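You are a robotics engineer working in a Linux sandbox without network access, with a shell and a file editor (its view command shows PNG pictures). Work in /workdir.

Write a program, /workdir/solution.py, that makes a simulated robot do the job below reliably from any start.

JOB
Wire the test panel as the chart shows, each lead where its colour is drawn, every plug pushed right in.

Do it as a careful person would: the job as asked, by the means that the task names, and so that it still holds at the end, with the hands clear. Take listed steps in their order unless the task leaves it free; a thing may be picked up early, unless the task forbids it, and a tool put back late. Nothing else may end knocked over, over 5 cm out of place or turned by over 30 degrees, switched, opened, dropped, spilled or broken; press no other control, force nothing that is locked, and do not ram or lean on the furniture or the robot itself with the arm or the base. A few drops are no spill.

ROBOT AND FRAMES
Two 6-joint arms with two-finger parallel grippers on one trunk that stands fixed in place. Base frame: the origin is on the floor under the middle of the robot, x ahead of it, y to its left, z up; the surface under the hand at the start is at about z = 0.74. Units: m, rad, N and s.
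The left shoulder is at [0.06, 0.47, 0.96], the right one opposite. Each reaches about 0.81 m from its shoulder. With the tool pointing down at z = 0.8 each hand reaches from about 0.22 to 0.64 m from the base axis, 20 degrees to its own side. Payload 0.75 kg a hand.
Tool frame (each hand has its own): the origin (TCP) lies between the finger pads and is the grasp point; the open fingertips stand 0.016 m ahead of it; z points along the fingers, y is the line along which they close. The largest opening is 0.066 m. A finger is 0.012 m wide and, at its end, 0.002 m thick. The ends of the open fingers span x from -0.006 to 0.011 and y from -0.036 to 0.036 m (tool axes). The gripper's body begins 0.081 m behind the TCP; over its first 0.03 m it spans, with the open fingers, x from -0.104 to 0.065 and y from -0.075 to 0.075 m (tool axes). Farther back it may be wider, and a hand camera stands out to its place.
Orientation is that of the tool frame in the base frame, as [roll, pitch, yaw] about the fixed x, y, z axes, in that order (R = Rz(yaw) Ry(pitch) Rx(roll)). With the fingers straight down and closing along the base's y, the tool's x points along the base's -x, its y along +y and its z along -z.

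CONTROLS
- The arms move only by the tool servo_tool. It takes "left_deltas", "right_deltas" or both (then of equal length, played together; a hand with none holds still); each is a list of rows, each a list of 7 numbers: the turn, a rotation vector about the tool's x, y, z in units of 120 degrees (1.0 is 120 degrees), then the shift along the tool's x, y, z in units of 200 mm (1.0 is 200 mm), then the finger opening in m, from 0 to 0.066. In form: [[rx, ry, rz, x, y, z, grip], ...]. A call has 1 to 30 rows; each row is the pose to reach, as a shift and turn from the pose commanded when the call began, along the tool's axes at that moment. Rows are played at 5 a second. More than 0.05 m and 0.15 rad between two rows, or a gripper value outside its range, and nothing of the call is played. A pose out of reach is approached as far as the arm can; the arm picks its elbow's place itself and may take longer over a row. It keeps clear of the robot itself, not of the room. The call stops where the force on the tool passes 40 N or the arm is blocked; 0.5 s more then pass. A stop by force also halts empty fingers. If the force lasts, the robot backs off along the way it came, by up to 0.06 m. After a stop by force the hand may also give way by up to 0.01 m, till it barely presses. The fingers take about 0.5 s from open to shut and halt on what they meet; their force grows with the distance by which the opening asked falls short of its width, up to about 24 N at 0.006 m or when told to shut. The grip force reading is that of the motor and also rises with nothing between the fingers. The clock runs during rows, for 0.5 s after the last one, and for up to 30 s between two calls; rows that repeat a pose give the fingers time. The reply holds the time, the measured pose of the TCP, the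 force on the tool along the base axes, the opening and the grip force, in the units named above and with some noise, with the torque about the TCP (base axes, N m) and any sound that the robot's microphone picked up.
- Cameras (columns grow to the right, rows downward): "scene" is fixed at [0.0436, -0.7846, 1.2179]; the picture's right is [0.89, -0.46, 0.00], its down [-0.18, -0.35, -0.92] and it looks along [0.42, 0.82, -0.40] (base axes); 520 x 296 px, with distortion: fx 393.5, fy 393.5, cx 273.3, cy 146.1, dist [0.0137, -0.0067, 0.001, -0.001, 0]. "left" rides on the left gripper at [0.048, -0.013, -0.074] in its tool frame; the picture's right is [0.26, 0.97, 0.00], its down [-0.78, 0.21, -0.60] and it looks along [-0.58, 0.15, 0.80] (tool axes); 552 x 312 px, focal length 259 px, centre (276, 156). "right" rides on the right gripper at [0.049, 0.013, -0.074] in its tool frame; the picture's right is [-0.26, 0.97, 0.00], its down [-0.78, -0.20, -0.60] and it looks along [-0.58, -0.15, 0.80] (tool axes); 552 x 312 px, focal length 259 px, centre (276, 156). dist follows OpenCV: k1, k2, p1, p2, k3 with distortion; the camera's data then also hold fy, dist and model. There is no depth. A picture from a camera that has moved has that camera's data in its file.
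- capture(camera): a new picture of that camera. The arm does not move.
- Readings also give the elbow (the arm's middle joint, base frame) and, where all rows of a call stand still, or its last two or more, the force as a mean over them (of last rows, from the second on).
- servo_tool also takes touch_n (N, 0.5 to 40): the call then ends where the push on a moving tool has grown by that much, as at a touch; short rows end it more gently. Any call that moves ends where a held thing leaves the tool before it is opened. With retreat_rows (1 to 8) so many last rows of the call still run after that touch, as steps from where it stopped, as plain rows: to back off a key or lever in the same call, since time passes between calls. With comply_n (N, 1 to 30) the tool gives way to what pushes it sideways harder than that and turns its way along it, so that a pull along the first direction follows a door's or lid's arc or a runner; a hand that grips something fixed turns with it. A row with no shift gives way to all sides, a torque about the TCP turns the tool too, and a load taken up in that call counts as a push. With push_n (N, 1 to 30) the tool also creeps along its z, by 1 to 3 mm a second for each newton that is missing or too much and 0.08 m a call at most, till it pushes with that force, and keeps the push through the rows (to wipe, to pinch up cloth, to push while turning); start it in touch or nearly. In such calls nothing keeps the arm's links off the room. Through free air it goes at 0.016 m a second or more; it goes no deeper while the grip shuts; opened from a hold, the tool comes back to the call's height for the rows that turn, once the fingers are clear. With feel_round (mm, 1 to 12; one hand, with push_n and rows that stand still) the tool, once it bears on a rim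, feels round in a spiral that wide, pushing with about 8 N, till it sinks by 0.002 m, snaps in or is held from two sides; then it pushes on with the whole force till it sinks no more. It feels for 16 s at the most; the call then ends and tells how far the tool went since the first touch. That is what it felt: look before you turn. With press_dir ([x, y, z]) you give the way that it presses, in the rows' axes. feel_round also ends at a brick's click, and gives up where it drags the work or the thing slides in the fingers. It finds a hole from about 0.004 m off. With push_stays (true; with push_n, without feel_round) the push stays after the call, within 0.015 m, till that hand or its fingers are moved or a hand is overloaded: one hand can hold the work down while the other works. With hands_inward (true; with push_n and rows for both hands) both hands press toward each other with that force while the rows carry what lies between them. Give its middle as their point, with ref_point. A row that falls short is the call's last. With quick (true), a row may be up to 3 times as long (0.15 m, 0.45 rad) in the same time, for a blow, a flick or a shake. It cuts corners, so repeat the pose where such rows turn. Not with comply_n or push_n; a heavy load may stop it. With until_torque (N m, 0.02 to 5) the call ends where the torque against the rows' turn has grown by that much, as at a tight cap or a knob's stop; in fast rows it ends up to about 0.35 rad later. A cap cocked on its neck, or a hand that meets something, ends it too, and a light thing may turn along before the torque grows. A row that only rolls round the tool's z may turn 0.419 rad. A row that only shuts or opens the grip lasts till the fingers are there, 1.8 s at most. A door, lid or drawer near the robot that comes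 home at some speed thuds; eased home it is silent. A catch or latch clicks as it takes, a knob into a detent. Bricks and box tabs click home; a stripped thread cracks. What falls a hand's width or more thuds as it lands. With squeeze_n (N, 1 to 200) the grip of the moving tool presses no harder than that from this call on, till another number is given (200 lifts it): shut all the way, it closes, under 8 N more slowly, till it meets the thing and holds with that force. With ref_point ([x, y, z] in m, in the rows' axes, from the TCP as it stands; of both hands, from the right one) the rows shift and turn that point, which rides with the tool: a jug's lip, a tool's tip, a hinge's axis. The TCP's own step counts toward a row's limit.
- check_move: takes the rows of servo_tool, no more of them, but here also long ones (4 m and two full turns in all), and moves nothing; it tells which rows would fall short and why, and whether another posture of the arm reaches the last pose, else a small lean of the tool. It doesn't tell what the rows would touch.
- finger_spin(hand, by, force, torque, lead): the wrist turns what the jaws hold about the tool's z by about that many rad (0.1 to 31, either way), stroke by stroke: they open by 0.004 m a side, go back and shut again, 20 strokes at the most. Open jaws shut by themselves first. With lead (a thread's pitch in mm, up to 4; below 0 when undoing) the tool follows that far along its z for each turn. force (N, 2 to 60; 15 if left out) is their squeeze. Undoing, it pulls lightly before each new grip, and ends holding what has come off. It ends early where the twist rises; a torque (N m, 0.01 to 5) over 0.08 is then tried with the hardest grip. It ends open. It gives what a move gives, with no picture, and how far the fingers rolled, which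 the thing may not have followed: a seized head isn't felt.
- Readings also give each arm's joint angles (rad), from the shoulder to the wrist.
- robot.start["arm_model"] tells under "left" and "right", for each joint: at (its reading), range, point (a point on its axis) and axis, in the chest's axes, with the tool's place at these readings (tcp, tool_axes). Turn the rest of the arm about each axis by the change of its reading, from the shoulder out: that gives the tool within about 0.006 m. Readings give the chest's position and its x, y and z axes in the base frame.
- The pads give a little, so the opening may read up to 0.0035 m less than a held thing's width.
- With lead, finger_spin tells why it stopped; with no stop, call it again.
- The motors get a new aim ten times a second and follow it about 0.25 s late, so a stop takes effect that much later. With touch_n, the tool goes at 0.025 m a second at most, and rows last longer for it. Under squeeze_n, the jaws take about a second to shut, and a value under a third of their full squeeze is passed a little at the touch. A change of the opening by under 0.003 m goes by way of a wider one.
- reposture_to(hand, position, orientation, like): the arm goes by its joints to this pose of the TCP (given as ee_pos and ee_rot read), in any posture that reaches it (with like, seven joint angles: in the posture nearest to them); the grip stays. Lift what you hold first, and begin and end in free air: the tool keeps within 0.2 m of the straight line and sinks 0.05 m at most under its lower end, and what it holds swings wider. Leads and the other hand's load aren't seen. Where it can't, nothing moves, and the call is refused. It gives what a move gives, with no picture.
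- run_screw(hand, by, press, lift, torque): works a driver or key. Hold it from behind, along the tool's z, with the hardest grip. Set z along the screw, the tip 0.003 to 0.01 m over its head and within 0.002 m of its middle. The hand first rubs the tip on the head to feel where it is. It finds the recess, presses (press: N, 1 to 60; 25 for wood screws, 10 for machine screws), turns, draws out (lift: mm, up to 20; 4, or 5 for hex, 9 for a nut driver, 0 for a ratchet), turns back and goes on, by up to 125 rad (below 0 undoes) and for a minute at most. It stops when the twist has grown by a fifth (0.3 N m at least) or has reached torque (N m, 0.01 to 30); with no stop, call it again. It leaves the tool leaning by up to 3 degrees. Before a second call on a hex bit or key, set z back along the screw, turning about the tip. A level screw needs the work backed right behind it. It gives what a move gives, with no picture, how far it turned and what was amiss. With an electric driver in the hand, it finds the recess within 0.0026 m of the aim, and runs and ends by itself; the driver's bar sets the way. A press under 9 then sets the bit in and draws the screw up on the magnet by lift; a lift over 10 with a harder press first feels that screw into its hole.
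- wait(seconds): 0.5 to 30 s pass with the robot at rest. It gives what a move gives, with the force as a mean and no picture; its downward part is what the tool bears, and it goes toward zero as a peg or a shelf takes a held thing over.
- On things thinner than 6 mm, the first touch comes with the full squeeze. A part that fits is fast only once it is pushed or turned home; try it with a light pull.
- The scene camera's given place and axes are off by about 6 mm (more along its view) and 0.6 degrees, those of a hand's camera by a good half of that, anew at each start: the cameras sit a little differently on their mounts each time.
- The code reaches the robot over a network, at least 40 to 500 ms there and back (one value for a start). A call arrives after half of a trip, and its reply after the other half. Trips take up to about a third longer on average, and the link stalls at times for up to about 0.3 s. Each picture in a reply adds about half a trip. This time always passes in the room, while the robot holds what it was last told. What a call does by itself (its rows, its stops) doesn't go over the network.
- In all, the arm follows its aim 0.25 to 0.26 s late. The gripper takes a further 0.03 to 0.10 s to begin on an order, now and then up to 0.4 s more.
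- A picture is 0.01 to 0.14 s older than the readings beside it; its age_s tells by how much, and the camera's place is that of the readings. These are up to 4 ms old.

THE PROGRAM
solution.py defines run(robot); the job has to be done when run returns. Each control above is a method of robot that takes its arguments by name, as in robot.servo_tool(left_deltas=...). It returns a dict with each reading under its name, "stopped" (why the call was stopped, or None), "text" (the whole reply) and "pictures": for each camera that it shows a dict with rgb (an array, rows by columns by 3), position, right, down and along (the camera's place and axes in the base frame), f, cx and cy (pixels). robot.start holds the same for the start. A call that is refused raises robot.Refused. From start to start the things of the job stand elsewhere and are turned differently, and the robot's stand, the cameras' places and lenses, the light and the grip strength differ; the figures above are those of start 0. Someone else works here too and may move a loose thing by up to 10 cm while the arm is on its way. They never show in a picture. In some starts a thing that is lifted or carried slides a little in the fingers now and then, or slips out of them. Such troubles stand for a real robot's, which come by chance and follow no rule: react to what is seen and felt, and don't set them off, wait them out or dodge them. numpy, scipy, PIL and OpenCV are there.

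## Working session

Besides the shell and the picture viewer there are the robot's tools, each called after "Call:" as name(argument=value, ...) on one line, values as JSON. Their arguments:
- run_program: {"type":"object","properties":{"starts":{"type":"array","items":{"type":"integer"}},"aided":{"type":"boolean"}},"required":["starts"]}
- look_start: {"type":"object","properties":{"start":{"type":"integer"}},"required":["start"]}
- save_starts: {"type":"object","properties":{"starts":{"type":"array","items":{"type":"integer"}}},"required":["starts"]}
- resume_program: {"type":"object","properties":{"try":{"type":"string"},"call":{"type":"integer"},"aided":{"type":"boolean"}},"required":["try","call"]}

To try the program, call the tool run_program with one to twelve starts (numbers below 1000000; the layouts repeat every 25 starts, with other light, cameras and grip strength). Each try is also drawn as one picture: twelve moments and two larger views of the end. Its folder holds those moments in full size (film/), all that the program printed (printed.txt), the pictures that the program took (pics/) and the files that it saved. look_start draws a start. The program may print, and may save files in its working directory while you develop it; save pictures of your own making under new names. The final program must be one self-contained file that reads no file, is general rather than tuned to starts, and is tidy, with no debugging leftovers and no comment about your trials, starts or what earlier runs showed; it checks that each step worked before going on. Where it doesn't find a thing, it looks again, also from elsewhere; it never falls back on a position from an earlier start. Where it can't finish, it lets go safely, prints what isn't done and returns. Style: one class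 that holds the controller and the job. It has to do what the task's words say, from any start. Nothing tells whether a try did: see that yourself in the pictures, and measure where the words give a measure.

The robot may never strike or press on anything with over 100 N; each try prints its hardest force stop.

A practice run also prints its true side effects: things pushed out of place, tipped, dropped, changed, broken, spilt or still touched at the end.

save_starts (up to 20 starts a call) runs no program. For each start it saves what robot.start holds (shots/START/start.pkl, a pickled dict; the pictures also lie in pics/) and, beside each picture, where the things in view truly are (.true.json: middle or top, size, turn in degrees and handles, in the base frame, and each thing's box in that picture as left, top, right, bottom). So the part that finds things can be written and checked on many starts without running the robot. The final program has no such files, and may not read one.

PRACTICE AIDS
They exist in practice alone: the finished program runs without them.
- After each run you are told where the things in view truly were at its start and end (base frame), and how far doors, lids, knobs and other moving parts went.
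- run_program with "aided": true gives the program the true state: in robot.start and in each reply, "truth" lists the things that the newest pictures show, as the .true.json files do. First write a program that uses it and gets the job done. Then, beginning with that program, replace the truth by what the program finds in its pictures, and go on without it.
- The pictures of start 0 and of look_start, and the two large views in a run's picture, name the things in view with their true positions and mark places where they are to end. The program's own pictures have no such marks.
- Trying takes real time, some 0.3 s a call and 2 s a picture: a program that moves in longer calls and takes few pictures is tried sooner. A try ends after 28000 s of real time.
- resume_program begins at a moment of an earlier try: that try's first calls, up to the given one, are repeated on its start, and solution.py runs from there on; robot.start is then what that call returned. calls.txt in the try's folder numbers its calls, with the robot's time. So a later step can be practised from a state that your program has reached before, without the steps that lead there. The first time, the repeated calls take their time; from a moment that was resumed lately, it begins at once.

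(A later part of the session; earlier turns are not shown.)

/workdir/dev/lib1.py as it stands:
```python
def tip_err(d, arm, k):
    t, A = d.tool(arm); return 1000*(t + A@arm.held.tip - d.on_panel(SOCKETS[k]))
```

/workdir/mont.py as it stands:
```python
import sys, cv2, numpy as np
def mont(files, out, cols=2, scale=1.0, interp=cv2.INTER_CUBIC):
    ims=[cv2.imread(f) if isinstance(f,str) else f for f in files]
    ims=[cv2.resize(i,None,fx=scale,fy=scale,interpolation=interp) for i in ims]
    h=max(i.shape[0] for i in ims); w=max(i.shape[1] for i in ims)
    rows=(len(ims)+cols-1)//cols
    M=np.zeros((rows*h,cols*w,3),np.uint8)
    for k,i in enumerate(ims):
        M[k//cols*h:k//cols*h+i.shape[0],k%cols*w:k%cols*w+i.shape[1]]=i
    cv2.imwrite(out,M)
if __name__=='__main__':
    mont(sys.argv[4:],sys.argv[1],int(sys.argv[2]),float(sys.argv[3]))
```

```bash
cd /workdir && sed -n 420,800p wiring.py
```

```text
        guesses = {}
        for i, j in zip(*np.triu_indices(len(flat), 1)):
            factor = (flat[j] - flat[i]) / (layout[pairs[:, 1]] - layout[pairs[:, 0]])
            likely = (np.abs(np.log(np.abs(factor))) < slack) & (np.abs(np.angle(factor)) < 0.9)
            for k, a in zip(factor[likely], pairs[likely, 0]):
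                gaps = np.abs((flat[i] + k * (layout - layout[a]))[:, None] - flat)
                hits = np.where(gaps.min(axis=1) < 0.011 * abs(k))[0]
                if len(hits) >= 6:
                    guesses[tuple(hits), tuple(gaps.argmin(axis=1)[hits])] = len(hits)
        fits = []
        for numbers, which in sorted(guesses, key=guesses.get)[-40:]:
            mapping = cv2.findHomography(SOCKETS[list(numbers), :2], pixels[list(which)])[0]
            if mapping is not None:
                uv = cv2.perspectiveTransform(SOCKETS[None, :, :2], mapping)[0]
                gaps = np.linalg.norm(uv[:, None] - pixels, axis=2)
                hits = np.where(gaps.min(axis=1) < tolerance)[0]
                if len(set(gaps.argmin(axis=1)[hits])) == len(hits):
                    fits.append((hits, pixels[gaps.argmin(axis=1)[hits]], uv))
        fits.sort(key=lambda fit: -len(fit[0]))
        if not fits or len(fits[0][0]) < 7:
            return None
        numbers, places, uv = fits[0]
        if any(len(other[0]) == len(numbers) and np.abs(other[2] - uv)[numbers].max() > 10
               for other in fits[1:]):
            return None
        return fits[0]

    def match_rings(self, view):
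        """Tells which sockets a picture shows: their numbers and their pixels."""
        rings = self.find_rings(view)
        rays = self.rays(view, rings[:, :2])
        level = view.position[2] + rays[:, 2] * 2 * RING * view.f / rings[:, 2]
        pixels = rings[(rays[:, 2] < -0.2) & (np.abs(level - 0.8) < 0.09), :2]
        match = self.match_layout(self.on_level(view, pixels, 0.8)[0] @ [1, 1j, 0], pixels, 0.3, 1.5)
        return match and match[:2]

    def finger_outline(self, views):
        """Pixels on the edges of the open fingers' ends, each with the edge that it lies on."""
        light = np.percentile([view.grey for view in views], 80, axis=0).astype(np.float32)
        light = cv2.GaussianBlur(np.minimum(light, 170), (0, 0), 0.7)
        local = self.hand_view(views[0])
        edges = [(FINGER[a] * [1, side, 1], FINGER[a + 1] * [1, side, 1], side)
                 for side in (-1, 1) for a in range(3)]
        shares = (np.linspace(0.45, 0.92, 8), np.linspace(0.25, 0.75, 5), np.linspace(0.08, 0.55, 8))
        points = np.array([a + s * (b - a) for k, (a, b, _) in enumerate(edges) for s in shares[k % 3]])
        along = np.array([self.project(local, b) - self.project(local, a)
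                          for k, (a, b, _) in enumerate(edges) for _ in shares[k % 3]])
        normals = unit(along[:, ::-1] * [1, -1]) * -np.sign(points[:, 1:2])
        grid = np.arange(-0.012, 0.0121, 0.001)
        shifts = np.array(np.meshgrid(grid, grid[6:-6], grid)).reshape(3, -1).T
        uv = self.project(local, points - shifts[:, None])
        contrast = (sample(light, uv + 2 * normals) - sample(light, uv - 2 * normals)).mean(axis=1)
        uv = uv[contrast.argmax()]
        steps = np.arange(-5, 5.01, 0.25)
        slope = np.gradient(sample(light, uv[:, None] + steps[:, None] * normals[:, None]), axis=1)
        weights = np.maximum(slope - 0.5 * slope.max(axis=1, keepdims=True), 0) + 1e-9
        places = uv + normals * (weights @ steps / weights.sum(axis=1))[:, None]
        return points, normals, places

    def calibrate(self, views):
        """Fits the panel's place and both arms' errors to the sockets and fingers seen."""
        outlines = {hand: self.finger_outline([v for v in views if v.arm.name == hand])
                    for hand in HANDS}
        size = len(CALIBRATION)

        def residuals(x):
            out = []
            for k, hand in enumerate(HANDS):
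                arm, calibration = self.arms[hand], x[4 + k * size:4 + (k + 1) * size]
                for view in views:
                    if view.arm is arm and view.rings:
                        view.position, view.axes = self.camera_at(arm, view.q, calibration)
                        uv = self.project(view, self.on_panel(SOCKETS[view.rings[0]], x[:4]))
                        out.append((uv - view.rings[1]).ravel() * 3 / np.sqrt(len(uv)))
                points, normals, places = outlines[hand]
                local = self.hand_view(next(v for v in views if v.arm is arm))
                local.position, local.axes = self.camera_mount(arm, calibration)
                out.append(((self.project(local, points) - places) * normals).sum(axis=1) * 0.7)
                out.append(calibration / CALIBRATION)
            return np.concatenate(out)

        fit = least_squares(residuals, np.r_[self.panel, np.zeros(2 * size)], loss="soft_l1",
                            x_scale=np.r_[[0.01] * 4, CALIBRATION, CALIBRATION], max_nfev=30)
        self.panel = fit.x[:4]
        for k, hand in enumerate(HANDS):
            part = slice(4 + k * size, 4 + (k + 1) * size)
            self.arms[hand].calibration = fit.x[part].copy()
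            self.arms[hand].spread = 4 * np.linalg.inv(fit.jac[:, part].T @ fit.jac[:, part])
        self.note("calibrated", self.panel, np.sqrt(np.mean(fit.fun ** 2)), np.abs(fit.fun).max())
        for view in views:
            view.position, view.axes = self.camera_at(view.arm, view.q)
            if view.rings:
                self.place_view(view, self.on_panel(SOCKETS[view.rings[0]]), view.rings[1],
                                np.diag([0.002] * 3 + [0.01] * 3) ** 2)

    def place_view(self, view, points, uv, spread, start=None):
        """Shifts a picture's camera so that known points fall on their pixels."""
        shift, prior = np.zeros(6) if start is None else start, np.linalg.inv(spread)
        for softness in (4.0, 2.0, 1.0, 0.5, 0.4, 0.4):
            base = self.project(view, points, shift)
            jacobian = np.stack([(self.project(view, points, shift + d) - base).ravel() / 1e-5
                                 for d in np.eye(6) * 1e-5], axis=1)
            gaps = np.linalg.norm(uv - base, axis=1)
            weights = np.repeat(1 / (1 + (gaps / softness) ** 2) ** 2, 2) / (0.6 * softness) ** 2
            information = jacobian.T * weights @ jacobian + prior
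            shift += np.linalg.solve(information,
                                     jacobian.T * weights @ (uv - base).ravel() - prior @ shift)
        view.position, view.axes = view.position + shift[:3], turn(shift[3:]) @ view.axes
        return shift, np.linalg.inv(information), gaps < 0.9

    def face_points(self):
        x, y = np.meshgrid(*(np.arange(-half, half, TEXEL) for half in FACE), indexing="ij")
        return np.stack([x, y, np.zeros_like(x)], axis=-1)

    def learn_texture(self, views):
        """Joins the pictures to a flat map of the panel's print, and picks marks on it."""
        points = self.on_panel(self.face_points())
        layers, weights = [], []
        for view in views:
            uv = self.project(view, points)
            flat = sample(view.grey, uv)
            free = cv2.erode((self.inside(view, uv) & (sample(
                self.finger_mask(view).astype(np.float32), uv) == 0)).astype(np.uint8), np.ones((9, 9)))
            paper = cv2.GaussianBlur(cv2.morphologyEx(flat, cv2.MORPH_CLOSE, np.ones((41, 41))), (0, 0), 6)
            layers.append(flat / (paper + 1))
            sight = view.position - points
            weights.append(free * (sight[..., 2] / np.linalg.norm(sight, axis=2) ** 3) ** 2)
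        layers, weights = np.array(layers), np.array(weights)
        order = layers.argsort(axis=0)
        share = np.take_along_axis(weights, order, 0).cumsum(axis=0)
        median = np.take_along_axis(np.take_along_axis(layers, order, 0),
                                    (share >= share[-1] / 2).argmax(axis=0)[None], 0)
        weights = weights * np.exp(-((layers - median) / 0.25) ** 2)
        total = weights.sum(axis=0)
        self.texture = np.where(total > 0, (layers * weights).sum(axis=0) / (total + 1e-12),
                                1).astype(np.float32)
        usable = cv2.erode((total > 0).astype(np.uint8), np.ones((37, 37)), borderValue=0)
        for socket in SOCKETS:
            cv2.circle(usable, tuple(int(v) for v in ((socket[:2] + FACE) / TEXEL)[::-1]), 24, 0, -1)
        corners = cv2.goodFeaturesToTrack(cv2.GaussianBlur(self.texture, (0, 0), 1.5), 70, 0.04, 20,
                                          mask=usable, blockSize=17)[:, 0, ::-1]
        self.marks = np.vstack([SOCKETS, np.c_[corners * TEXEL - FACE, np.zeros(len(corners))]])

    def match_marks(self, view, reach):
        """Finds the panel's marks within some pixels of where they are expected."""
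        height, width = view.grey.shape
        corners = np.array([[0, 0], [0.05, 0], [0.05, 0.05], [0, 0.05]])
        centre = np.clip(((self.on_level(view, [width / 2, height / 8], self.panel[2])[0]
                           - self.panel[:3]) @ about_z(self.panel[3]))[:2], -FACE, FACE)
        local = (self.on_panel(np.c_[corners + centre, np.zeros(4)]) - view.position) @ view.axes
        plane = np.c_[(local[1] - local[0]) / 0.05, (local[3] - local[0]) / 0.05, local[0]]
        plane = plane @ [[0, TEXEL, -FACE[0] - centre[0]], [TEXEL, 0, -FACE[1] - centre[1]], [0, 0, 1]]
        lens = np.array([[3 * view.f, 0, 3 * view.centre[0] + 1], [0, 3 * view.f, 3 * view.centre[1] + 1],
                         [0, 0, 1]])
        drawn = cv2.warpPerspective(self.texture, lens @ plane, (3 * width, 3 * height), borderValue=1)
        drawn = cv2.GaussianBlur(cv2.resize(drawn, (width, height), interpolation=cv2.INTER_AREA), (0, 0), 0.8)
        grey = cv2.GaussianBlur(view.grey, (0, 0), 0.6)
        covered = self.finger_mask(view)
        points, places = [], []
        for number, point in enumerate(self.on_panel(self.marks)):
            sight = view.position - point
            depth = -sight @ view.axes[:, 2]
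            if number in self.seated or depth < 0.04 or sight[2] < 0.2 * np.linalg.norm(sight):
                continue
            uv = self.project(view, point)
            box = self.project(view, point + 0.009 * np.array([[1, 0, 0], [0, 1, 0], [0.7, 0.7, 0], [0.7, -0.7, 0]]))
            a, b = np.clip(np.abs(box - uv).max(axis=0), 5, 26).astype(int)
            u, v = np.round(uv).astype(int)
            if not (a < u < width - a - 1 and b < v < height - b - 1) \
                    or covered[v - b:v + b + 1, u - a:u + a + 1].mean() > 0.1:
                continue
            left, top = max(u - a - reach, 0), max(v - b - reach, 0)
            score = cv2.matchTemplate(grey[top:v + b + reach + 1, left:u + a + reach + 1],
                                      drawn[v - b:v + b + 1, u - a:u + a + 1], cv2.TM_CCOEFF_NORMED)
            _, best, _, (i, j) = cv2.minMaxLoc(score)
            if best > 0.72 and 0 < i < score.shape[1] - 1 and 0 < j < score.shape[0] - 1:
                patch = score[j - 1:j + 2, i - 1:i + 2]
                slope = np.array([patch[1, 2] - patch[1, 0], patch[2, 1] - patch[0, 1]]) / 2
                cross = (patch[2, 2] + patch[0, 0] - patch[0, 2] - patch[2, 0]) / 4
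                bend = np.array([[patch[1, 2] + patch[1, 0] - 2 * best, cross],
                                 [cross, patch[2, 1] + patch[0, 1] - 2 * best]]) - 1e-4 * np.eye(2)
                fine = np.clip(-np.linalg.solve(bend, slope), -1, 1)
                points.append(point)
                places.append(uv + [left + i + a - u, top + j + b - v] + fine)
        return np.array(points).reshape(-1, 3), np.array(places).reshape(-1, 2)

    def fix_on_panel(self, view):
        """Places a picture by the panel's print, and lets the arm's model learn from it."""
        arm = view.arm
        guess = (view.position, view.axes)
        columns = []
        for change in np.diag(CALIBRATION * 1e-3):
            position, axes = self.camera_at(arm, view.q, arm.calibration + change)
            columns.append(np.r_[position - guess[0], turn_of(axes @ guess[1].T)] / change.max())
        jacobian = np.array(columns).T
        spread = jacobian @ arm.spread @ jacobian.T + np.diag([0.0015] * 3 + [0.007] * 3) ** 2
        points, uv = self.match_marks(view, 14)
        if len(points) < 4:
            return False
        gaps = uv - self.project(view, points)
        votes = np.linalg.norm(gaps[:, None] - gaps, axis=2) < 4
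        agreed = votes[votes.sum(axis=1).argmax()]
        if agreed.sum() < 4:
            return False
        ray = unit(self.rays(view, uv[agreed])).mean(axis=0)
        view.axes = turn(np.cross(ray, unit(points[agreed] - view.position).mean(axis=0))) @ view.axes
        self.place_view(view, points, uv, 4 * spread)
        points, uv = self.match_marks(view, 4)
        if len(points) >= 4:
            self.place_view(view, points, uv, 4 * spread)
            start = np.r_[view.position - guess[0], turn_of(view.axes @ guess[1].T)]
            good = np.linalg.norm(self.project(view, points) - uv, axis=1) < 1.2
        if len(points) < 4 or good.sum() < max(4, 0.5 * len(good)):
            view.position, view.axes = guess
            return False
        view.position, view.axes = guess
        shift, remaining, good = self.place_view(view, points[good], uv[good], spread, start)
        gain = arm.spread @ jacobian.T @ np.linalg.inv(spread)
        arm.calibration = arm.calibration + 0.5 * gain @ shift
        arm.spread = arm.spread - 0.3 * gain @ (spread - remaining) @ gain.T
        offset, mounting = self.camera_mount(arm)
        axes = view.axes @ mounting.T
        model = self.tool_at(arm, view.q)
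        arm.drift = np.r_[view.position - axes @ offset - model[0], turn_of(axes @ model[1].T)]
        view.fixed = True
        self.note("fix", arm.name, good.sum(), len(points), 1000 * shift[:3], np.degrees(shift[3:]),
                  np.sqrt(np.mean((self.project(view, points) - uv) ** 2)))
        return True

    def park(self, arm):
        self.swing(arm, self.posture(arm, np.array([0.3, 0.38 * arm.side, 1.0]), leaning(0, 0), EASY))

    def look_from(self, arm, position, axes):
        """Takes a picture from a pose, or from the nearest one toward the shoulder in reach."""
        inward = unit((arm.shoulder - position) * [1, 1, 0])
        while not self.postures(arm, position, axes) and position @ inward < arm.shoulder @ inward:
            position = position + 0.01 * inward
        self.swing(arm, self.posture(arm, position, axes, EASY))
        return self.look(arm)

    def survey(self):
        """Finds the panel, calibrates both arms on it and maps its print."""
        views = []

        def glance(arm, position, axes):
            view = self.look_from(arm, position, axes)
            view.rings = self.match_rings(view)
            views.append(view)
            self.note("glance", arm.name, view.rings and view.rings[0])
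            return view

        left, right = self.arms["left"], self.arms["right"]
        self.park(right)
        for x, y in ((0.36, 0.05), (0.40, 0.12), (0.32, -0.03), (0.30, 0.15), (0.26, 0.05)):
            view = glance(left, np.array([x, y, 0.98]), leaning(-45, 0))
            if view.rings:
                break
        else:
            raise Trouble("the panel was not found")
        numbers, uv = view.rings
        self.panel = least_squares(
            lambda x: (self.project(view, self.on_panel(SOCKETS[numbers], x)) - uv).ravel(),
            np.r_[self.on_level(view, uv, 0.8)[0].mean(axis=0), 0]).x
        for arm in (left, right):
            for azimuth, tilt, up, offset in ((10, 15, False, (-0.12, 0.02, 0.14)),
                                              (45, 5, False, (-0.06, 0.07, 0.14)),
                                              (75, 15, False, (-0.02, 0.12, 0.13)),
                                              (100, 20, True, (-0.01, 0.0, 0.16)),
                                              (90, 45, True, (0.01, 0.07, 0.15))):
                glance(arm, self.panel[:3] + np.array(offset) * [1, arm.side, 1],
                       leaning(-arm.side * azimuth, tilt, up))
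            self.park(arm)
        self.calibrate(views)
        self.learn_white(views)
        self.learn_texture([view for view in views if view.rings])
        return views

    # ---------------------------------------------------------------------- chart

    def learn_white(self, views):
        """Takes each camera's colour cast from the panel's white face."""
        points = self.on_panel(self.face_points()[::8, ::8])
        for arm in self.arms.values():
            pixels = []
            for view in views:
                if view.arm is arm:
                    uv = self.project(view, points)
                    pixels.append(sample(view.rgb, uv)[self.inside(view, uv)])
            pixels = np.vstack(pixels)
            pixels = pixels[(pixels.min(axis=1) > 130) & (pixels.max(axis=1) < 245)]
            arm.white = np.median(pixels / pixels.mean(axis=1, keepdims=True), axis=0).astype(np.float32)

    def chart_dots(self, view):
        """The colours drawn on the chart's sockets, for those that a picture shows."""
        tint = view.smooth / view.arm.white
        strong = (np.ptp(tint, axis=2) > 0.2 * tint.max(axis=2) + 10).astype(np.uint8)
        strong = cv2.morphologyEx(strong, cv2.MORPH_OPEN, cv2.getStructuringElement(cv2.MORPH_ELLIPSE, (7, 7)))
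        _, _, stats, pixels = cv2.connectedComponentsWithStats(strong)
        pixels = pixels[(stats[:, 2:4].max(axis=1) < 26) & (stats[:, 4] > 0.6 * stats[:, 2] * stats[:, 3])]
        board = about_z(self.panel[3]) @ about_y(-1.1)
        rays = self.rays(view, pixels) @ board
        behind = (self.on_panel(np.array([FACE[0] + 0.05, 0, 0])) - view.position) @ board[:, 2]
        ahead = rays[:, 2] < -0.3
        flat = (rays[ahead] * behind / rays[ahead, 2:]) @ [1, 1j, 0]
        match = self.match_layout(flat, pixels[ahead], 0.7, 2.0)
        if not match or len(match[0]) < 9:
            return {}
        covered = cv2.dilate(self.finger_mask(view).astype(np.float32), np.ones((9, 9)))
        around = np.array([(u, v) for u in (-1.5, 0, 1.5) for v in (-1.5, 0, 1.5)])
        paper = np.percentile(sample(view.grey, match[1][:, None] + 8 * around), 85)
        return {number: np.median(sample(view.rgb, uv + around), axis=0) / view.arm.white * 230 / paper
                for number, uv in enumerate(match[2])
                if self.inside(view, uv, 6) and sample(covered, uv) == 0}

    def read_chart(self):
        """Reads from the chart which two sockets each colour joins."""
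        seen = {}
        for hand, azimuth, tilt, offset in (
                ("left", 0, 25, (-0.04, 0.05, 0.18)), ("left", -20, 40, (-0.06, 0.06, 0.17)),
                ("left", -20, 30, (-0.04, 0.12, 0.19)), ("left", -10, 35, (-0.08, 0.0, 0.2)),
                ("right", 20, 40, (-0.06, -0.06, 0.17)), ("right", 0, 25, (-0.04, -0.05, 0.18))):
            arm = self.take_turn(hand)
            view = self.look_from(arm, self.on_panel(np.array(offset)), leaning(azimuth, tilt))
            for number, colour in self.chart_dots(view).items():
                seen.setdefault(number, []).append(colour)
            if len(seen) < len(SOCKETS):
                continue
            colours = {number: np.median(seen[number], axis=0) for number in seen}
            gaps = sorted((np.linalg.norm(colours[a] - colours[b]), a, b)
                          for a in colours for b in colours if a < b)
            self.leads = []
            for gap, a, b in gaps:
                if gap < 40 and a in colours and b in colours:
                    colour = (colours.pop(a) + colours.pop(b)) / 2
                    self.leads.append(SimpleNamespace(sockets=(a, b), colour=colour.astype(np.float32)))
            if not colours:
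                return
        raise Trouble("the chart could not be read")

    def take_turn(self, hand):
        """Moves the other arm out of this one's way."""
        for arm in self.arms.values():
            if arm.name != hand and arm.side * self.tool(arm)[0][1] < 0.35:
                self.park(arm)
        return self.arms[hand]

    # ---------------------------------------------------------------------- plugs

    def outline(self, view, tip, axis):
        """Pixels, outward normals and weights of the outline of plugs (the axis points rearward)."""
        along, radius, angle, end, weight = OUTLINE.T
        tip, axis = tip[..., None, :], axis[..., None, :]
        ahead = ((view.position - tip) * axis).sum(axis=-1)
        toward = view.position - tip - ahead[..., None] * axis
        distance = np.linalg.norm(toward, axis=-1)
        toward = toward / distance[..., None]
        aside = np.cross(axis, toward)
        angle = np.where(end == 0, np.sign(angle) * np.arccos(np.minimum(radius / distance, 1)),
                         np.where(end * (ahead - along) > 0, np.pi - angle, angle))[..., None]
        radial = np.cos(angle) * toward + np.sin(angle) * aside
        points = tip + along[:, None] * axis + radius[:, None] * radial
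        tangent = np.where(end[:, None] == 0, axis, np.cross(axis, radial))
        uv = self.project(view, points)
        normals = unit((self.project(view, points + 1e-4 * tangent) - uv)[..., ::-1] * [1, -1] + 1e-9)
        outward = uv - self.project(view, tip + np.clip(along - end, PIN + 0.008, BARREL - 0.008)[:, None] * axis)
        outward = np.where(end[:, None] == 0, self.project(view, points + 1e-4 * radial) - uv, outward)
        normals *= np.sign((normals * outward).sum(axis=-1, keepdims=True))
        past = np.clip(along, PIN, BARREL) - along
        hidden = (past * (ahead - along) > 0) & (np.abs(past) * distance < RADIUS * np.abs(ahead - along))
        return uv, normals, weight * ~hidden * self.inside(view, uv, 2)

    def outline_score(self, view, tip, axis, reach=1.5):
        """How much of such an outline the picture shows, from 0 to 1."""
        uv, normals, weights = self.outline(view, tip, axis)
        step = np.linalg.norm(sample(view.smooth, uv + reach * normals)
                              - sample(view.smooth, uv - reach * normals), axis=-1)
        return (weights * step / (step + 25)).sum(axis=-1) / OUTLINE[:, 4].sum()

    def fit_plug(self, views, tip, axis, spread):
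        """Moves a guessed plug onto the edges in pictures.
```

```bash
cd /workdir && sed -n 800,1180p wiring.py
```

```text
        The spread is that of the barrel's middle and of the axis, as a 6 x 6 matrix.
        """
        start = np.r_[tip + MIDDLE * axis, axis]
        prior = np.linalg.inv(spread + 1e-12 * np.eye(6))
        prior[3:, 3:] += 1e4 * np.outer(axis, axis)
        state, steps = start.copy(), np.arange(-6, 6.01, 0.5)
        for softness in (3.0, 2.0, 1.5, 1.0, 0.8, 0.6, 0.6):
            trials = state + np.vstack([np.zeros(6), 1e-5 * np.eye(6)])
            axes = unit(trials[:, 3:])
            information, pull, support = prior.copy(), prior @ (start - state), []
            for view in views:
                uv, normals, weights = self.outline(view, trials[:, :3] - MIDDLE * axes, axes)
                jacobian = ((uv[1:] - uv[0]) * normals[0]).sum(axis=-1).T / 1e-5
                profile = sample(view.smooth, uv[0, :, None] + steps[:, None] * normals[0, :, None])
                slope = np.linalg.norm(profile[:, 2:] - profile[:, :-2], axis=-1)
                peak = (slope[:, 1:-1] >= slope[:, 2:]) & (slope[:, 1:-1] >= slope[:, :-2])
                merit = peak * np.sqrt(slope[:, 1:-1]) * np.exp(-0.25 * (steps[2:-2] / softness) ** 2)
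                best = merit.argmax(axis=1)
                a, b, c = (slope[np.arange(len(best)), best + k] for k in range(3))
                gaps = steps[best + 2] + np.clip(0.25 * (c - a) / (2 * b - a - c + 1e-6), -0.25, 0.25)
                sure = weights[0] * b ** 2 / (b ** 2 + 50) / (1 + (gaps / softness) ** 2) ** 2
                information += jacobian.T * sure @ jacobian / softness ** 2
                pull += jacobian.T @ (sure * gaps) / softness ** 2
                support.append(sure.sum() / OUTLINE[:, 4].sum())
            state += np.linalg.solve(information, pull)
        axis = unit(state[3:])
        return SimpleNamespace(tip=state[:3] - MIDDLE * axis, middle=state[:3], axis=axis,
                               support=np.array(support), spread=np.linalg.inv(information))

    def likeness(self, view, lead):
        """For each pixel, how much it looks like a lead's colour in some light or shade."""
        pixels = view.smooth / view.arm.white
        misfit = {}
        for other in self.leads:
            colour = other.colour
            shade = np.clip(pixels @ colour / (colour @ colour), 0.4 if colour.min() > 150 else 0.15, 1.25)
            gap = pixels - shade[..., None] * colour
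            gap -= np.clip(gap.mean(axis=2, keepdims=True), 0, 12)
            misfit[other.sockets] = np.sqrt(np.einsum("ijk,ijk->ij", gap, gap)) / (pixels.max(axis=2) + 40)
        own = misfit.pop(lead.sockets)
        rival = np.min(list(misfit.values()), axis=0)
        return (np.exp(-(own / 0.13) ** 2) / (1 + np.exp(np.clip((own - rival) / 0.02 - 2, -9, 9)))).astype(np.float32)

    def hidden(self, view, points):
        """Which points a picture cannot show, being outside it or behind a finger or the panel."""
        uv = self.project(view, points)
        frame = about_z(self.panel[3])
        eye, local = (view.position - self.panel[:3]) @ frame, (points - self.panel[:3]) @ frame
        share = np.clip(local[..., 2:] / (local[..., 2:] - eye[2] - 1e-9), 0, 1)
        crossing = np.abs(local + share * (eye - local))[..., :2]
        return (~self.inside(view, uv, 2) | (sample(view.fingers, uv) > 0)
                | ((local[..., 2] < 0) & (crossing < FACE).all(axis=-1)))

    @staticmethod
    def find_bars(view, like):
        """Short bars of a colour: strength, pixel, angle and width of each, the strongest first."""
        bars = []
        for width in (9, 12, 16, 21, 28):
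            small, tone = (cv2.resize(image, None, fx=8 / width, fy=8 / width, interpolation=cv2.INTER_AREA)
                           for image in (view.smooth, like))
            tone = cv2.blur(tone, (5, 5))
            rows, columns = np.nonzero(tone > 0.35)
            if not len(rows):
                continue
            small = cv2.GaussianBlur(small, (0, 0), 0.8)
            spots = np.c_[columns, rows].astype(np.float32)
            angles = np.arange(12) * np.pi / 12
            strength = []
            for angle in angles:
                along, across = np.array([[np.cos(angle), np.sin(angle)], [-np.sin(angle), np.cos(angle)]])
                offsets = np.array([-3.5, 0, 3.5])[:, None, None] * along + np.array([-6, -2, 2, 6])[:, None] * across
                c = sample(small, spots[:, None, None] + offsets)
                gaps = c[:, :, [0, 0, 3, 3]] - c[:, :, [1, 2, 1, 2]]
                edge = np.sqrt(np.einsum("ijkl,ijkl->ijk", gaps, gaps).min(axis=2))
                strength.append((edge / (edge + 30)).mean(axis=1))
            merit = np.zeros(tone.shape, np.float32)
            merit[rows, columns] = np.max(strength, axis=0) * tone[rows, columns]
            peaks = ((merit == cv2.dilate(merit, np.ones((7, 7)))) & (merit > 0.12))[rows, columns]
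            bars += [(merit[rows[k], columns[k]], (spots[k] + 0.5) * width / 8 - 0.5,
                      angles[np.argmax([row[k] for row in strength])], width) for k in np.nonzero(peaks)[0]]
        return sorted(bars, key=lambda bar: -bar[0])

    def plug_merit(self, views, likes, middle, axis):
        """How well pictures bear out plugs of a colour, one number for each picture."""
        merits = []
        for view, like in zip(views, likes):
            aside = unit(np.cross(axis, view.position - middle))
            spots = np.array([(s, side) for s in (-0.009, 0, 0.009) for side in (-0.003, 0.003)]
                             + [(s - MIDDLE, 0) for s in (0.046, 0.05, 0.055, 0.004, 0.008, 0.011)])
            points = middle[:, None] + spots[:, :1] * axis[:, None] + spots[:, 1:] * aside[:, None]
            tone = sample(like, self.project(view, points))
            merit = tone[:, :6].mean(axis=1) * (self.outline_score(view, middle - MIDDLE * axis, axis)
                                                + 0.2 * (tone[:, 6:9] - tone[:, 9:]).mean(axis=1))
            merits.append(np.where(self.hidden(view, points[:, :6]).mean(axis=1) > 0.4, 0.15, merit))
        return np.array(merits)

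    def find_plugs(self, views, lead):
        """Finds the loose plugs of a lead in pictures taken from different places."""
        likes = [self.likeness(view, lead) * (view.fingers == 0) for view in views]
        floor = self.panel[2] - PANEL_HEIGHT
        taken = self.on_panel(SOCKETS[list(self.seated)] + [0, 0, MIDDLE - PIN])
        guesses = []
        for view, like in zip(views, likes):
            count = 0
            for _, uv, angle, width in self.find_bars(view, like):
                ray = self.rays(view, uv)
                middles = view.position + ray * (2 * RADIUS * view.f / width * np.arange(0.7, 1.5, 0.015))[:, None]
                local = (middles - self.panel[:3]) @ about_z(self.panel[3])
                low = np.where((np.abs(local[:, :2]) < FACE).all(axis=1), self.panel[2], floor - 0.012)
                keep = (middles[:, 2] > low) & (local[:, 2] < 0.08) & (local[:, 0] < 0.2)
                keep &= (np.linalg.norm(middles[:, None] - taken, axis=2) > 0.009).all(axis=1)
                middles = middles[keep]
                if not len(middles):
                    continue
                tones = sum(np.where(self.hidden(v, middles), 0.4, sample(tone, self.project(v, middles)))
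                            for v, tone in zip(views, likes)) - 20 * np.abs(middles[:, 2] - floor - RADIUS) / 100
                middles = middles[np.argsort(-tones)[:12]]
                along = self.rays(view, uv + [np.cos(angle), np.sin(angle)]) - ray
                along = unit(along - unit(ray) * (along @ unit(ray)))
                swings = np.radians(np.r_[-60:61:20, 120:241:20])[:, None]
                axes = np.cos(swings) * along + np.sin(swings) * unit(ray)
                axes = axes[axes[:, 2] > -0.5]
                middles, axes = np.repeat(middles, len(axes), axis=0), np.tile(axes, (len(middles), 1))
                merits = self.plug_merit(views, likes, middles, axes).mean(axis=0)
                guesses.append((merits.max(), middles[merits.argmax()], axes[merits.argmax()]))
                count += 1
                if count == 12:
                    break
        plugs = []
        for _, middle, axis in sorted(guesses, key=lambda guess: -guess[0])[:8]:
            trials = [self.refine_plug(views, likes, middle, way * axis, 0.004, 0.2) for way in (1, -1)]
            plugs.append(max(trials, key=lambda plug: plug.merit))
        found = []
        for plug in sorted(plugs, key=lambda plug: -plug.merit):
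            if (np.linalg.norm(plug.middle - taken, axis=1) > 0.009).all() \
                    and all(np.linalg.norm(plug.middle - other.middle) > 0.011 for other in found):
                found.append(plug)
        return found

    def refine_plug(self, views, likes, middle, axis, shift, swing):
        """Searches round a guessed plug, then fits it to the edges."""
        random = np.random.default_rng(0)
        for scale in (1, 0.5):
            middles = middle + scale * shift * random.normal(size=(120, 3)) * (np.arange(120) > 0)[:, None] / 2
            axes = unit(axis + scale * swing * random.normal(size=(120, 3)) * (np.arange(120) > 0)[:, None] / 2)
            best = self.plug_merit(views, likes, middles, axes).mean(axis=0).argmax()
            middle, axis = middles[best], axes[best]
        showing = [view for view in views if not self.hidden(view, middle)] or views
        plug = self.fit_plug(showing, middle - MIDDLE * axis, axis, np.diag([shift] * 3 + [swing] * 3) ** 2)
        plug.merits = self.plug_merit(views, likes, plug.middle[None], plug.axis[None])[:, 0]
        plug.merit = plug.merits.mean()
        return plug

    # ------------------------------------------------------------------- planning

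    def room(self, position, axes, opening):
        """The hand's room from solid things, and how far it intrudes where cables rise."""
        finger = self.skins[0] + [0, opening / 2, 0]
        points = np.vstack([finger, finger * [1, -1, 1], self.skins[1]])
        margin = np.interp(points[:, 2], [-0.08, 0.016], [0.003, 0.0])
        x, y, z = ((position + points @ axes.T - self.panel[:3]) @ about_z(self.panel[3])).T
        beyond = np.array([np.abs(x) - FACE[0], np.abs(y) - FACE[1], z])
        gaps = [z + PANEL_HEIGHT + 0.001,
                np.linalg.norm(np.maximum(beyond, 0), axis=0) + np.minimum(beyond.max(axis=0), 0),
                np.max([0.9 * (CHART[0] + 0.45 * z - x), np.abs(y) - CHART[1], z - CHART[2]], axis=0)]
        crowding = 0
        for number in self.seated:
            away = np.hypot(x - SOCKETS[number, 0], y - SOCKETS[number, 1])
            gaps.append(np.hypot(away, np.maximum(z - PLUG + PIN + 0.003, 0)) - RADIUS)
            crowding += np.max(np.clip(1 - away / 0.035, 0, 1) * np.clip((0.085 - z) / 0.04, 0, 1))
        return (np.min(gaps, axis=0) - margin).min(), crowding

    def easy_posture(self, arm, position, axes):
        """The posture for a pose with the wrist bent forward, clear of its limits; or None."""
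        return next((q for q in self.postures(arm, position, axes, 0.15) if q[4] > 0.22), None)

    @staticmethod
    def strain(q):
        """A cost for postures near the end of the reach or with a nearly straight wrist."""
        return 3 * max(0.9 - q[2], 0) + 3 * max(0.45 - q[4], 0) + 0.1 * abs(q[3]) + 0.05 * abs(q[5])

    @staticmethod
    def grasped(angle):
        """A plug in the tool frame, its pin turned from the fingers toward the camera by an angle."""
        axis = -np.array([np.sin(np.radians(angle)), 0, np.cos(np.radians(angle))])
        return SimpleNamespace(tip=PINCH - (MIDDLE + 0.001) * axis, axis=axis)

    @staticmethod
    def angle_of(held):
        return np.degrees(np.arctan2(-held.axis[0], -held.axis[2]))

    @staticmethod
    def upright(held, azimuth):
        """Tool axes that make a held plug vertical, with the fingers leaning toward an azimuth."""
        ahead = unit(UP - held.axis * held.axis[2])
        return about_z(np.radians(azimuth)) @ np.array([ahead, np.cross(held.axis, ahead), held.axis])

    def best_way_in(self, arm, held, number):
        """The cost and azimuth of the best way to put a held plug into a socket."""
        socket, ways = self.on_panel(SOCKETS[number]), [(np.inf, None)]
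        for azimuth in range(-120, 121, 10):
            axes = self.upright(held, azimuth)
            position = socket - PIN * UP - axes @ held.tip
            low = self.easy_posture(arm, position - 0.008 * UP, axes)
            if low is None or self.easy_posture(arm, position + 0.06 * UP, axes) is None:
                continue
            room, crowding = self.room(position + 0.002 * UP, axes, CLEAR)
            if room > -0.004:
                ways.append((self.strain(low) + 0.7 * crowding + 400 * max(0.001 - room, 0)
                             + abs(azimuth + 25 * arm.side) / 150, azimuth))
        return min(ways, key=lambda way: way[0])

    def plan(self, plug, numbers):
        """Chooses the hand and grasp for a plug, and what to do with it next."""
        plans = []
        across = unit(np.cross(plug.axis, [0.01, 0.02, 1]))
        for arm in self.arms.values():
            ways = {angle: min((self.best_way_in(arm, self.grasped(angle), number)[0] + extra, number)
                               for number, extra in numbers.items()) for angle in (PIVOTED, 45)}
            for angle in (PIVOTED, 45, 60, 75, 90, 105):
                choices = [(ways[PIVOTED][0] + 1.5, ways[PIVOTED][1], True), (8, None, False)]
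                if angle in ways:
                    choices.append((*ways[angle], False))
                onward, number, pivot = min(choices, key=lambda choice: choice[0])
                held = self.grasped(angle)
                for roll in np.radians(range(0, 360, 12)):
                    ahead = (np.sin(np.radians(angle)) * turn(roll * plug.axis) @ across
                             - np.cos(np.radians(angle)) * plug.axis)
                    if ahead[2] > -0.4:
                        continue
                    closing = unit(np.cross(plug.axis, ahead))
                    axes = np.array([np.cross(closing, ahead), closing, ahead]).T
                    position = plug.tip - axes @ held.tip
                    q = self.easy_posture(arm, position, axes)
                    if q is None or self.easy_posture(arm, position + 0.05 * UP, axes) is None:
                        continue
                    room, crowding = self.room(position + 0.002 * UP, axes, AROUND)
                    if room > -0.003:
                        cost = (onward + self.strain(q) + 0.5 * crowding + 500 * max(-room, 0)
                                + 3 * closing[2] ** 2 + abs(angle - 45) / 100)
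                        plans.append(SimpleNamespace(cost=cost, arm=arm, axes=axes, held=held,
                                                     number=number, pivot=pivot))
        if not plans:
            raise Trouble("a plug lies where no hand can take it")
        return min(plans, key=lambda plan: plan.cost)

    def within_reach(self, arm, position, axes):
        """The posture for a pose, or for the nearest one toward the shoulder."""
        for share in np.arange(0, 0.6, 0.015):
            q = self.easy_posture(arm, position + share * (arm.shoulder - position) * [1, 1, 0], axes)
            if q is not None:
                return q
        raise Trouble(f"the {arm.name} arm cannot reach {np.round(position, 3)}")

    def blend(self, arm, first, last):
        """Postures that turn the wrist's joints evenly while the TCP keeps to a straight line."""
        start, end = self.forward(arm, first)[0], self.forward(arm, last)[0]
        count = int(max(np.abs(last - first).max() / 0.1, np.linalg.norm(end - start) / 0.025)) + 1
        path = []
        for share in np.arange(1, count) / count:
            q = first + share * (last - first)
            for _ in range(3):
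                here = self.forward(arm, q)[0]
                jacobian = np.array([self.forward(arm, q + d)[0] - here for d in 1e-4 * np.eye(6)[:3]]).T / 1e-4
                q[:3] += np.linalg.solve(jacobian.T @ jacobian + 0.001 * np.eye(3),
                                         jacobian.T @ (start + share * (end - start) - here))
                q[2] = max(q[2], 0.5)
            path.append(q)
        return path + [last]

    def travel(self, arm, position, axes, height=0.14, speed=0.2):
        """Goes up, across at a height over the panel's face, and down to a pose."""
        goal = self.easy_posture(arm, position, axes)
        if goal is None:
            goal = self.posture(arm, position, axes, EASY)
        here, now = self.tool(arm)
        for extra in (0, 0.03, 0.06, 0.1, 0.15):
            level = self.panel[2] + height + extra
            back = np.array([0.6 * extra, 0, 0])
            stops = [arm.q] + [q if p[2] > level - 0.003 else self.raised(arm, q, np.r_[p[:2], level] - back)
                               for p, q in ((here, arm.q), (position, goal))] + [goal]
            legs = [self.blend(arm, a, b) for a, b in zip(stops, stops[1:])]
            if min(self.room(*self.tool_at(arm, q), arm.grip)[0] for q in legs[1]) > 0.012:
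                break
        return self.follow(arm, sum(legs, []), speed)

    def raised(self, arm, q, position):
        """A posture like a given one, with the TCP at or near another place."""
        axes = self.tool_at(arm, q)[1]
        for share in np.arange(0, 0.6, 0.015):
            for other in self.postures(arm, position + share * (arm.shoulder - position) * [1, 1, 0], axes, 0.03):
                if other[4] * q[4] > 0 and np.abs(other - q).max() < 2:
                    return other
        return q

    # ------------------------------------------------------------------- handling

    def check_hold(self, arm, view, lead, doubt=1.0):
        """Measures how the plug sits between the fingers."""
        if not 0.007 < self.reply[arm.name + "_width"] < 0.0135:
            raise Trouble("the plug is not between the fingers")
        local, held = self.hand_view(view), arm.held
        angles, slides, depths = (grid.ravel() for grid in np.meshgrid(
            self.angle_of(held) + doubt * np.arange(-6, 6.1, 3), np.arange(-3, 3.1, 0.75 / doubt) * 0.001 * doubt,
            np.arange(-2, 2.1, 1) * 0.001 * doubt))
        axes = -np.c_[np.sin(np.radians(angles)), 0 * angles, np.cos(np.radians(angles))]
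        tips = (held.tip + MIDDLE * held.axis + (slides[:, None] - MIDDLE) * axes
                + depths[:, None] * np.cross(axes, [0, 1, 0]))
        best = self.outline_score(local, tips, axes, 1.0).argmax()
        tip, axis = (tips[best] + held.tip) / 2, unit(axes[best] + held.axis)
        slide = (tips[best] - tip) @ axis
        fit = self.fit_plug([local], tips[best], axes[best], np.diag([0.0015, 0.0004, 0.0015, 0.06, 0.015, 0.06]) ** 2)
        self.note("hold", 1000 * fit.tip, self.angle_of(fit), fit.support, "was", 1000 * held.tip, self.angle_of(held))
        if fit.support[0] > 0.2:
            arm.held = fit

    def take(self, plan, plug, lead, views):
        """Grasps a plug as planned, looking at it again on the way."""
        arm, axes = plan.arm, plan.axes
        arm.grip = AROUND
        retreat = unit(UP - axes[:, 2])
        self.travel(arm, plug.tip - axes @ plan.held.tip + 0.05 * retreat, axes)
        for distance in (0.015, 0.0):
            view = self.look(arm)
            seen = self.refine_plug([view] + views, [self.likeness(v, lead) for v in [view] + views],
                                    plug.middle, plug.axis, 0.004, 0.1)
            seen = self.fit_plug([view], seen.tip, seen.axis, np.diag([0.002] * 3 + [0.04] * 3) ** 2)
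            merit = self.plug_merit([view], [self.likeness(view, lead)], seen.middle[None], seen.axis[None])[0, 0]
            self.note("plug", seen.middle, seen.axis, seen.support, merit, 1000 * (seen.middle - plug.middle))
            if merit < 0.25:
                raise Trouble("the plug is not where it was seen")
            axes = turn(np.cross(plug.axis, seen.axis)) @ axes
            plug, views = seen, [view]
            position = plug.tip - axes @ plan.held.tip + distance * retreat
            position[2] += max(0, self.panel[2] - PANEL_HEIGHT - (position + axes @ FINGER[2] * [1, 0, 1])[2])
            self.line(arm, position, axes, speed=0.06)
        position, axes = self.tool(arm)
        width = self.set_grip(arm, 0.0)
        arm.held = SimpleNamespace(tip=axes.T @ (plug.tip - position) * [1, 0, 1],
                                   axis=unit(axes.T @ plug.axis * [1, 0, 1]))
        self.note("width", width)
        self.line(arm, position + 0.03 * UP)
        self.check_hold(arm, self.look(arm), lead)

    def pivot(self, arm, lead, squeeze=None):
        """Turns the plug between the pads by pressing its rear on the panel's front edge."""
        held = arm.held
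        centre = held.tip + (PINCH - held.tip) @ held.axis * held.axis
        lever = 0.048 - (centre - held.tip) @ held.axis
        angles = np.radians(np.linspace(self.angle_of(held), PIVOTED, 7))[:, None]
        rear, under = (np.hstack([-a, 0 * a, b]) for a, b in
                       ((np.sin(angles), -np.cos(angles)), (np.cos(angles), np.sin(angles))))
        contacts = centre + lever * rear + 0.0032 * under
        contacts = np.vstack([contacts[0] + 0.008 * under[0], contacts])
        axes = about_z(self.panel[3]) @ leaning(0, 10)
        here = self.tool(arm)[0]
        spots = []
        for y in np.arange(-0.12, 0.121, 0.01):
            edge = self.on_panel(np.array([-FACE[0], y, 0]))
            q = self.easy_posture(arm, edge - axes @ contacts[0] + 0.03 * UP, axes)
            if q is not None:
                spots.append((self.strain(q) + 8 * np.linalg.norm(edge - here), edge))
        if not spots:
            raise Trouble("the panel's edge is out of reach")
        edge = min(spots, key=lambda spot: spot[0])[1]
        self.travel(arm, edge - axes @ contacts[0] + 0.02 * UP, axes, 0.05)
        self.line(arm, edge - axes @ contacts[0], axes)
        if squeeze:
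            self.set_grip(arm, 0.0, squeeze_n=squeeze)
        for contact in contacts[1:]:
            self.follow(arm, [self.posture(arm, edge - axes @ contact, axes)], hold=1)
            self.check_hold(arm, self.look(arm), lead, 3)
            self.note(self.reply[arm.name + "_ft_force"], 1000 * (self.tool(arm)[0] - edge + axes @ contact))
        if squeeze:
            self.set_grip(arm, 0.0, squeeze_n=200)
        self.line(arm, edge - axes @ contacts[-1] - 0.012 * axes[:, 2] + 0.012 * axes[:, 0])
        self.line(arm, self.tool(arm)[0] + 0.05 * UP)
        self.check_hold(arm, self.look(arm), lead, 3)
```

```bash
cd /workdir && for f in e7 e8 e9 e10; do echo "#### $f"; cat dev/$f.py; done; cat runs/017_start0/printed.txt | tail -50
```

```text
#### e7
def experiment(d):
    if d.panel is None: d.survey(); d.mark('surveyed')
    L, Rt = d.arms['left'], d.arms['right']
    v = d.look_from(Rt, d.panel[:3] + np.array([-0.14, 0.03, 0.12]), leaning(90, 30, True))
    ps = d.lying_plugs(v, d.panel[2]-PANEL_HEIGHT, v.position)
    for p in ps: d.note(p.middle, p.axis, p.support, p.edge, p.colour)
    ps = [p for p in ps if p.colour[1] > 2*p.colour[2] and p.colour[1] > .75*p.colour[0]]
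    p = max(ps, key=lambda p: p.middle[0])
    pick_lying(d, Rt, p); d.mark('picked'); d.where(Rt)
    t, A = d.tool(Rt); d.line(Rt, t+[0, -0.05, 0.12]); measure(d, Rt, d.look(Rt), False)
    d.look_from(L, d.panel[:3] + np.array([-0.04, 0.07, 0.1]), leaning(-80, 20))
    d.swing(Rt, d.posture(Rt, *hover(d, Rt, 5, 20, 0.11), EASY)); d.where(Rt)
    for h in (0.04, 0.012, 0.005):
        d.line(Rt, *hover(d, Rt, 5, 20, h)); v = d.look(Rt); measure(d, Rt, v, False); d.note('tip', tip_err(d, Rt, 5))
        stereo(d, Rt, v, d.look(L))
    d.snap('scene'); d.mark('hover')
#### e8
def experiment(d):
    L, Rt = d.arms['left'], d.arms['right']
    p0, R0 = Rt.command
    for dz in (3, 6, 9, 12, 15, 18, 21, 24, 27, 30):
        d.play(Rt, [(p0-dz*1e-3*UP, R0)]*3); v = d.look(Rt)
        d.note(dz, 'tip', tip_err(d, Rt, 5), 'F', d.reply['right_ft_force'], 'read', 1000*(d.reading(Rt)[0]-p0), d.reply['right_width']); measure(d, Rt, v, False)
    d.look(L); d.mark('pushed')
    d.play(Rt, [(p0-0.02*UP, R0)]*2)
    d.set_grip(Rt, 0.025); d.look(Rt)
    t, A = d.tool(Rt); d.line(Rt, t-0.04*A[:, 2]); d.look(Rt); d.look(L); d.snap('scene')
    t, A = d.tool(Rt); d.line(Rt, t+[-0.02, -0.05, 0.12]); d.look(Rt); d.look(L); d.snap('scene'); d.mark('released')
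#### e9
def experiment(d):
    L, Rt = d.arms['left'], d.arms['right']
    for a in (L, Rt): a.white = np.ones(3, np.float32); a.held = None
    d.seated[5] = 1; Rt.grip = OPEN
    d.read_chart(); d.note([(l.sockets, l.colour.round().tolist()) for l in d.leads])
    lead = [l for l in d.leads if 5 in l.sockets][0]
    arm = d.take_turn('right')
    vs = [d.look_from(arm, d.on_panel(np.array(o)), leaning(az, t)) for o, az, t in (((-0.17, -0.06, 0.11), 0, 0), ((-0.13, -0.14, 0.12), 45, 0))]
    t = time.time(); ps = d.find_plugs(vs, lead)
    for p in ps: d.note(p.middle, p.axis, p.merits, p.support, time.time()-t)
    d.plug = ps[0]; d.lead = lead; d.mark('found')
#### e10
def experiment(d):
    L, Rt = d.arms['left'], d.arms['right']
    Rt.grip = 0.012
    d.swing(Rt, d.posture(Rt, np.array([0.42, -0.1, 0.93]), leaning(0, 45), EASY)); d.look(Rt)
    d.look_from(L, np.array([0.36, 0.06, 0.98]), leaning(-90, 57)); d.look(L)
    d.swing(Rt, d.posture(Rt, np.array([0.36, -0.1, 0.92]), leaning(90, 0), EASY)); d.look(Rt); d.look(L)
    d.swing(Rt, d.posture(Rt, np.array([0.36, -0.1, 0.92]), leaning(0, 0), EASY)); d.look(Rt); d.look(L)
  86   110     4 fix left 18 18 [-0.7277 -0.0271 -0.5261] [-0.1264 -0.0943 0.0523] 0.1963
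  88   113     7 fix left 9 9 [0.0192 0.1846 -0.2805] [-0.1275 0.0815 0.0169] 0.05774
  88   113     7 [((0, 6), [55.0, 55.0, 56.0]), ((3, 4), [244.0, 139.0, 53.0]), ((1, 2), [211.0, 67.0, 63.0]), ((10, 13), [62.0, 159.0, 83.0]), ((9, 15), [127.0, 78.0, 177.0]), ((5, 12), [238.0, 210.0, 60.0]), ((11, 14), [250.0, 246.0, 242.0]), ((8, 17), [61.0, 104.0, 199.0]), ((7, 16), [243.0, 152.0, 192.0])]
  91   119    12 fix right 31 31 [1.01 -0.4683 -0.0887] [0.1209 0.1612 -0.0326] 0.1303
  93   122    15 fix right 52 52 [0.3593 0.6143 0.3109] [-0.1191 0.1384 -0.0076] 0.1187
  93   122    16 [0.3429 -0.0951 0.7748] [0.569 -0.5053 0.6488] [0.9283 0.8434] [0.684 0.4095] 1.493
  93   122    16 MARK found
```

View /workdir/start0/pics/000_scene.png

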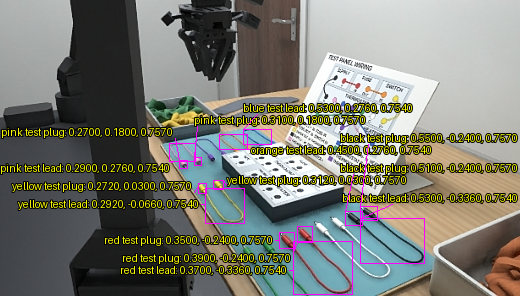

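```bash
cd /workdir && python off.py 017_start0 && python off.py 017_start0 2 1.4 86 88 91 93 && cat runs/015_start0/printed.txt | cut -c1-220 | tail -45
```

```text
[(86, 'left'), (88, 'left'), (91, 'right'), (93, 'right')]
  53    76     3 fix right 14 14 [0.0632 0.6132 0.1038] [0.0217 0.0371 -0.0118] 0.2079
  53    76     3 3 tip [-0.7613 0.8975 0.5255] F [0.2, 1.0, 2.1] read [0.3 3.3 2.2] 0.0109
  53    76     3 held [17.8 -0.6 28.6] -43.44 -0.01864 [0.5106] sd [0.2553 0.1045 0.4534] [1.7 0.5 1.7]
  55    78     6 fix right 14 14 [-0.2458 0.1319 -0.2601] [0.0254 0.0455 -0.0161] 0.2031
  55    78     6 6 tip [-0.5371 1.026 -0.737] F [-0.3, 0.1, 4.2] read [0.6 3.4 1] 0.0108
  55    78     6 held [17.8 -0.5 28.6] -43.99 -0.1237 [0.4682] sd [0.264 0.1109 0.4744] [1.8 0.5 1.7]
  57    80     9 fix right 13 14 [-0.153 0.4114 0.1241] [0.0235 0.0408 -0.0221] 0.2558
  57    80     9 9 tip [0.6 0.1 -2] F [-2.6, -2.5, 6.5] read [2 2.6 -0.1] 0.0108
  57    80     9 held [17.7 -0.5 28.6] -43.99 0.1077 [0.4693] sd [0.27 0.1074 0.5029] [1.8 0.5 1.7]
  59    82    13 fix right 11 12 [0.198 0.2702 0.1223] [-0.0088 0.0593 -0.0051] 0.2765
  59    82    13 12 tip [1.6 -0 -5.1] F [0.2, -1.5, 5.1] read [2.6 2.4 -3] 0.0108
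  59    82    13 held [18 -0.4 28.4] -44.14 0.05321 [0.4375] sd [0.2835 0.1212 0.498] [1.8 0.5 1.7]
  61    84    16 fix right 10 11 [-0.2625 0.2336 0.1196] [-0.012 0.0997 0.017] 0.3475
  61    84    16 15 tip [1.5 -0.1 -8.3] F [-0.5, 0.5, 5.0] read [2.9 2.6 -6.1] 0.0108
  61    84    16 held [17.4 -0.4 29.2] -43.49 0.01101 [0.4727] sd [0.2559 0.116 0.4899] [1.8 0.5 1.7]
  63    86    19 fix right 9 10 [-0.0883 0.2354 -0.0233] [-0.0153 0.0151 0.0045] 0.4057
  63    86    19 18 tip [1.7 0.1 -10.6] F [-1.8, -1.7, 7.3] read [3.2 2.8 -8.5] 0.0108
  63    86    19 held [17.6 -0.4 28.9] -44.04 -0.07542 [0.4983] sd [0.2609 0.1137 0.508] [1.7 0.5 1.7]
  65    88    22 fix right 10 10 [-0.0001 0.0633 -0.0809] [-0.0078 -0.0059 0.0546] 0.1294
  65    88    22 21 tip [1.9 0.3 -12.2] F [-7.3, -6.0, 11.8] read [3.2 2.9 -10.1] 0.0108
  65    88    22 held [17.7 -0.4 28.6] -44.23 0.1267 [0.4417] sd [0.2805 0.115 0.5179] [1.8 0.5 1.7]
  66    90    23 REPLY heard: snap
  67    90    24 fix right 9 9 [-0.0689 0.2019 -0.0586] [-0.0214 -0.0487 -0.0363] 0.136
  67    90    24 24 tip [1.9 0.3 -14.9] F [-4.4, -3.8, 10.0] read [3.5 3.1 -12.7] 0.0107
  67    90    24 held [17.6 -0.5 28.7] -44 0.4246 [0.3486] sd [0.3592 0.1297 0.5435] [1.8 0.5 1.7]
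  69    92    27 fix right 9 9 [-0.307 0.0721 -0.0296] [0.0205 -0.0377 -0.0474] 0.1351
  69    92    27 27 tip [2.4 0.6 -15] F [-10.5, -8.0, 16.7] read [4.4 3.4 -12.5] 0.0107
  69    92    27 held [17.5 -0.5 28.9] -43.92 0.4413 [0.3474] sd [0.3326 0.1273 0.5217] [1.8 0.5 1.7]
  71    94    30 fix right 9 9 [-0.5324 -0.1284 -0.0007] [0.0202 -0.0482 -0.0416] 0.1299
  71    94    30 30 tip [2.7 0.7 -15] F [-11.8, -9.3, 19.9] read [4.8 3.6 -12.5] 0.0107
  71    94    30 held [17.7 -0.5 28.7] -44.03 0.4802 [0.2992] sd [0.3507 0.1366 0.5737] [1.9 0.6 1.8]
  72    94    31 fix left 44 44 [-0.7287 -0.1644 0.035] [-0.0033 0.0174 -0.0673] 0.1351
  72    94    31 MARK pushed
  75    98    36 fix right 8 8 [-0.2959 -0.2068 0.0928] [-0.066 -0.0369 -0.0807] 0.1863
  77   100    38 fix right 15 15 [0.0068 -0.0689 0.1957] [-0.0338 0.0084 -0.0261] 0.1774
  78   100    39 fix left 46 46 [-0.353 -0.1407 -0.2305] [-0.0023 0.0211 -0.0326] 0.1259
  82   103    42 fix left 45 45 [-0.2843 0.013 -0.2475] [-0.019 0.0349 -0.0505] 0.1116
  83   103    43 MARK released
```

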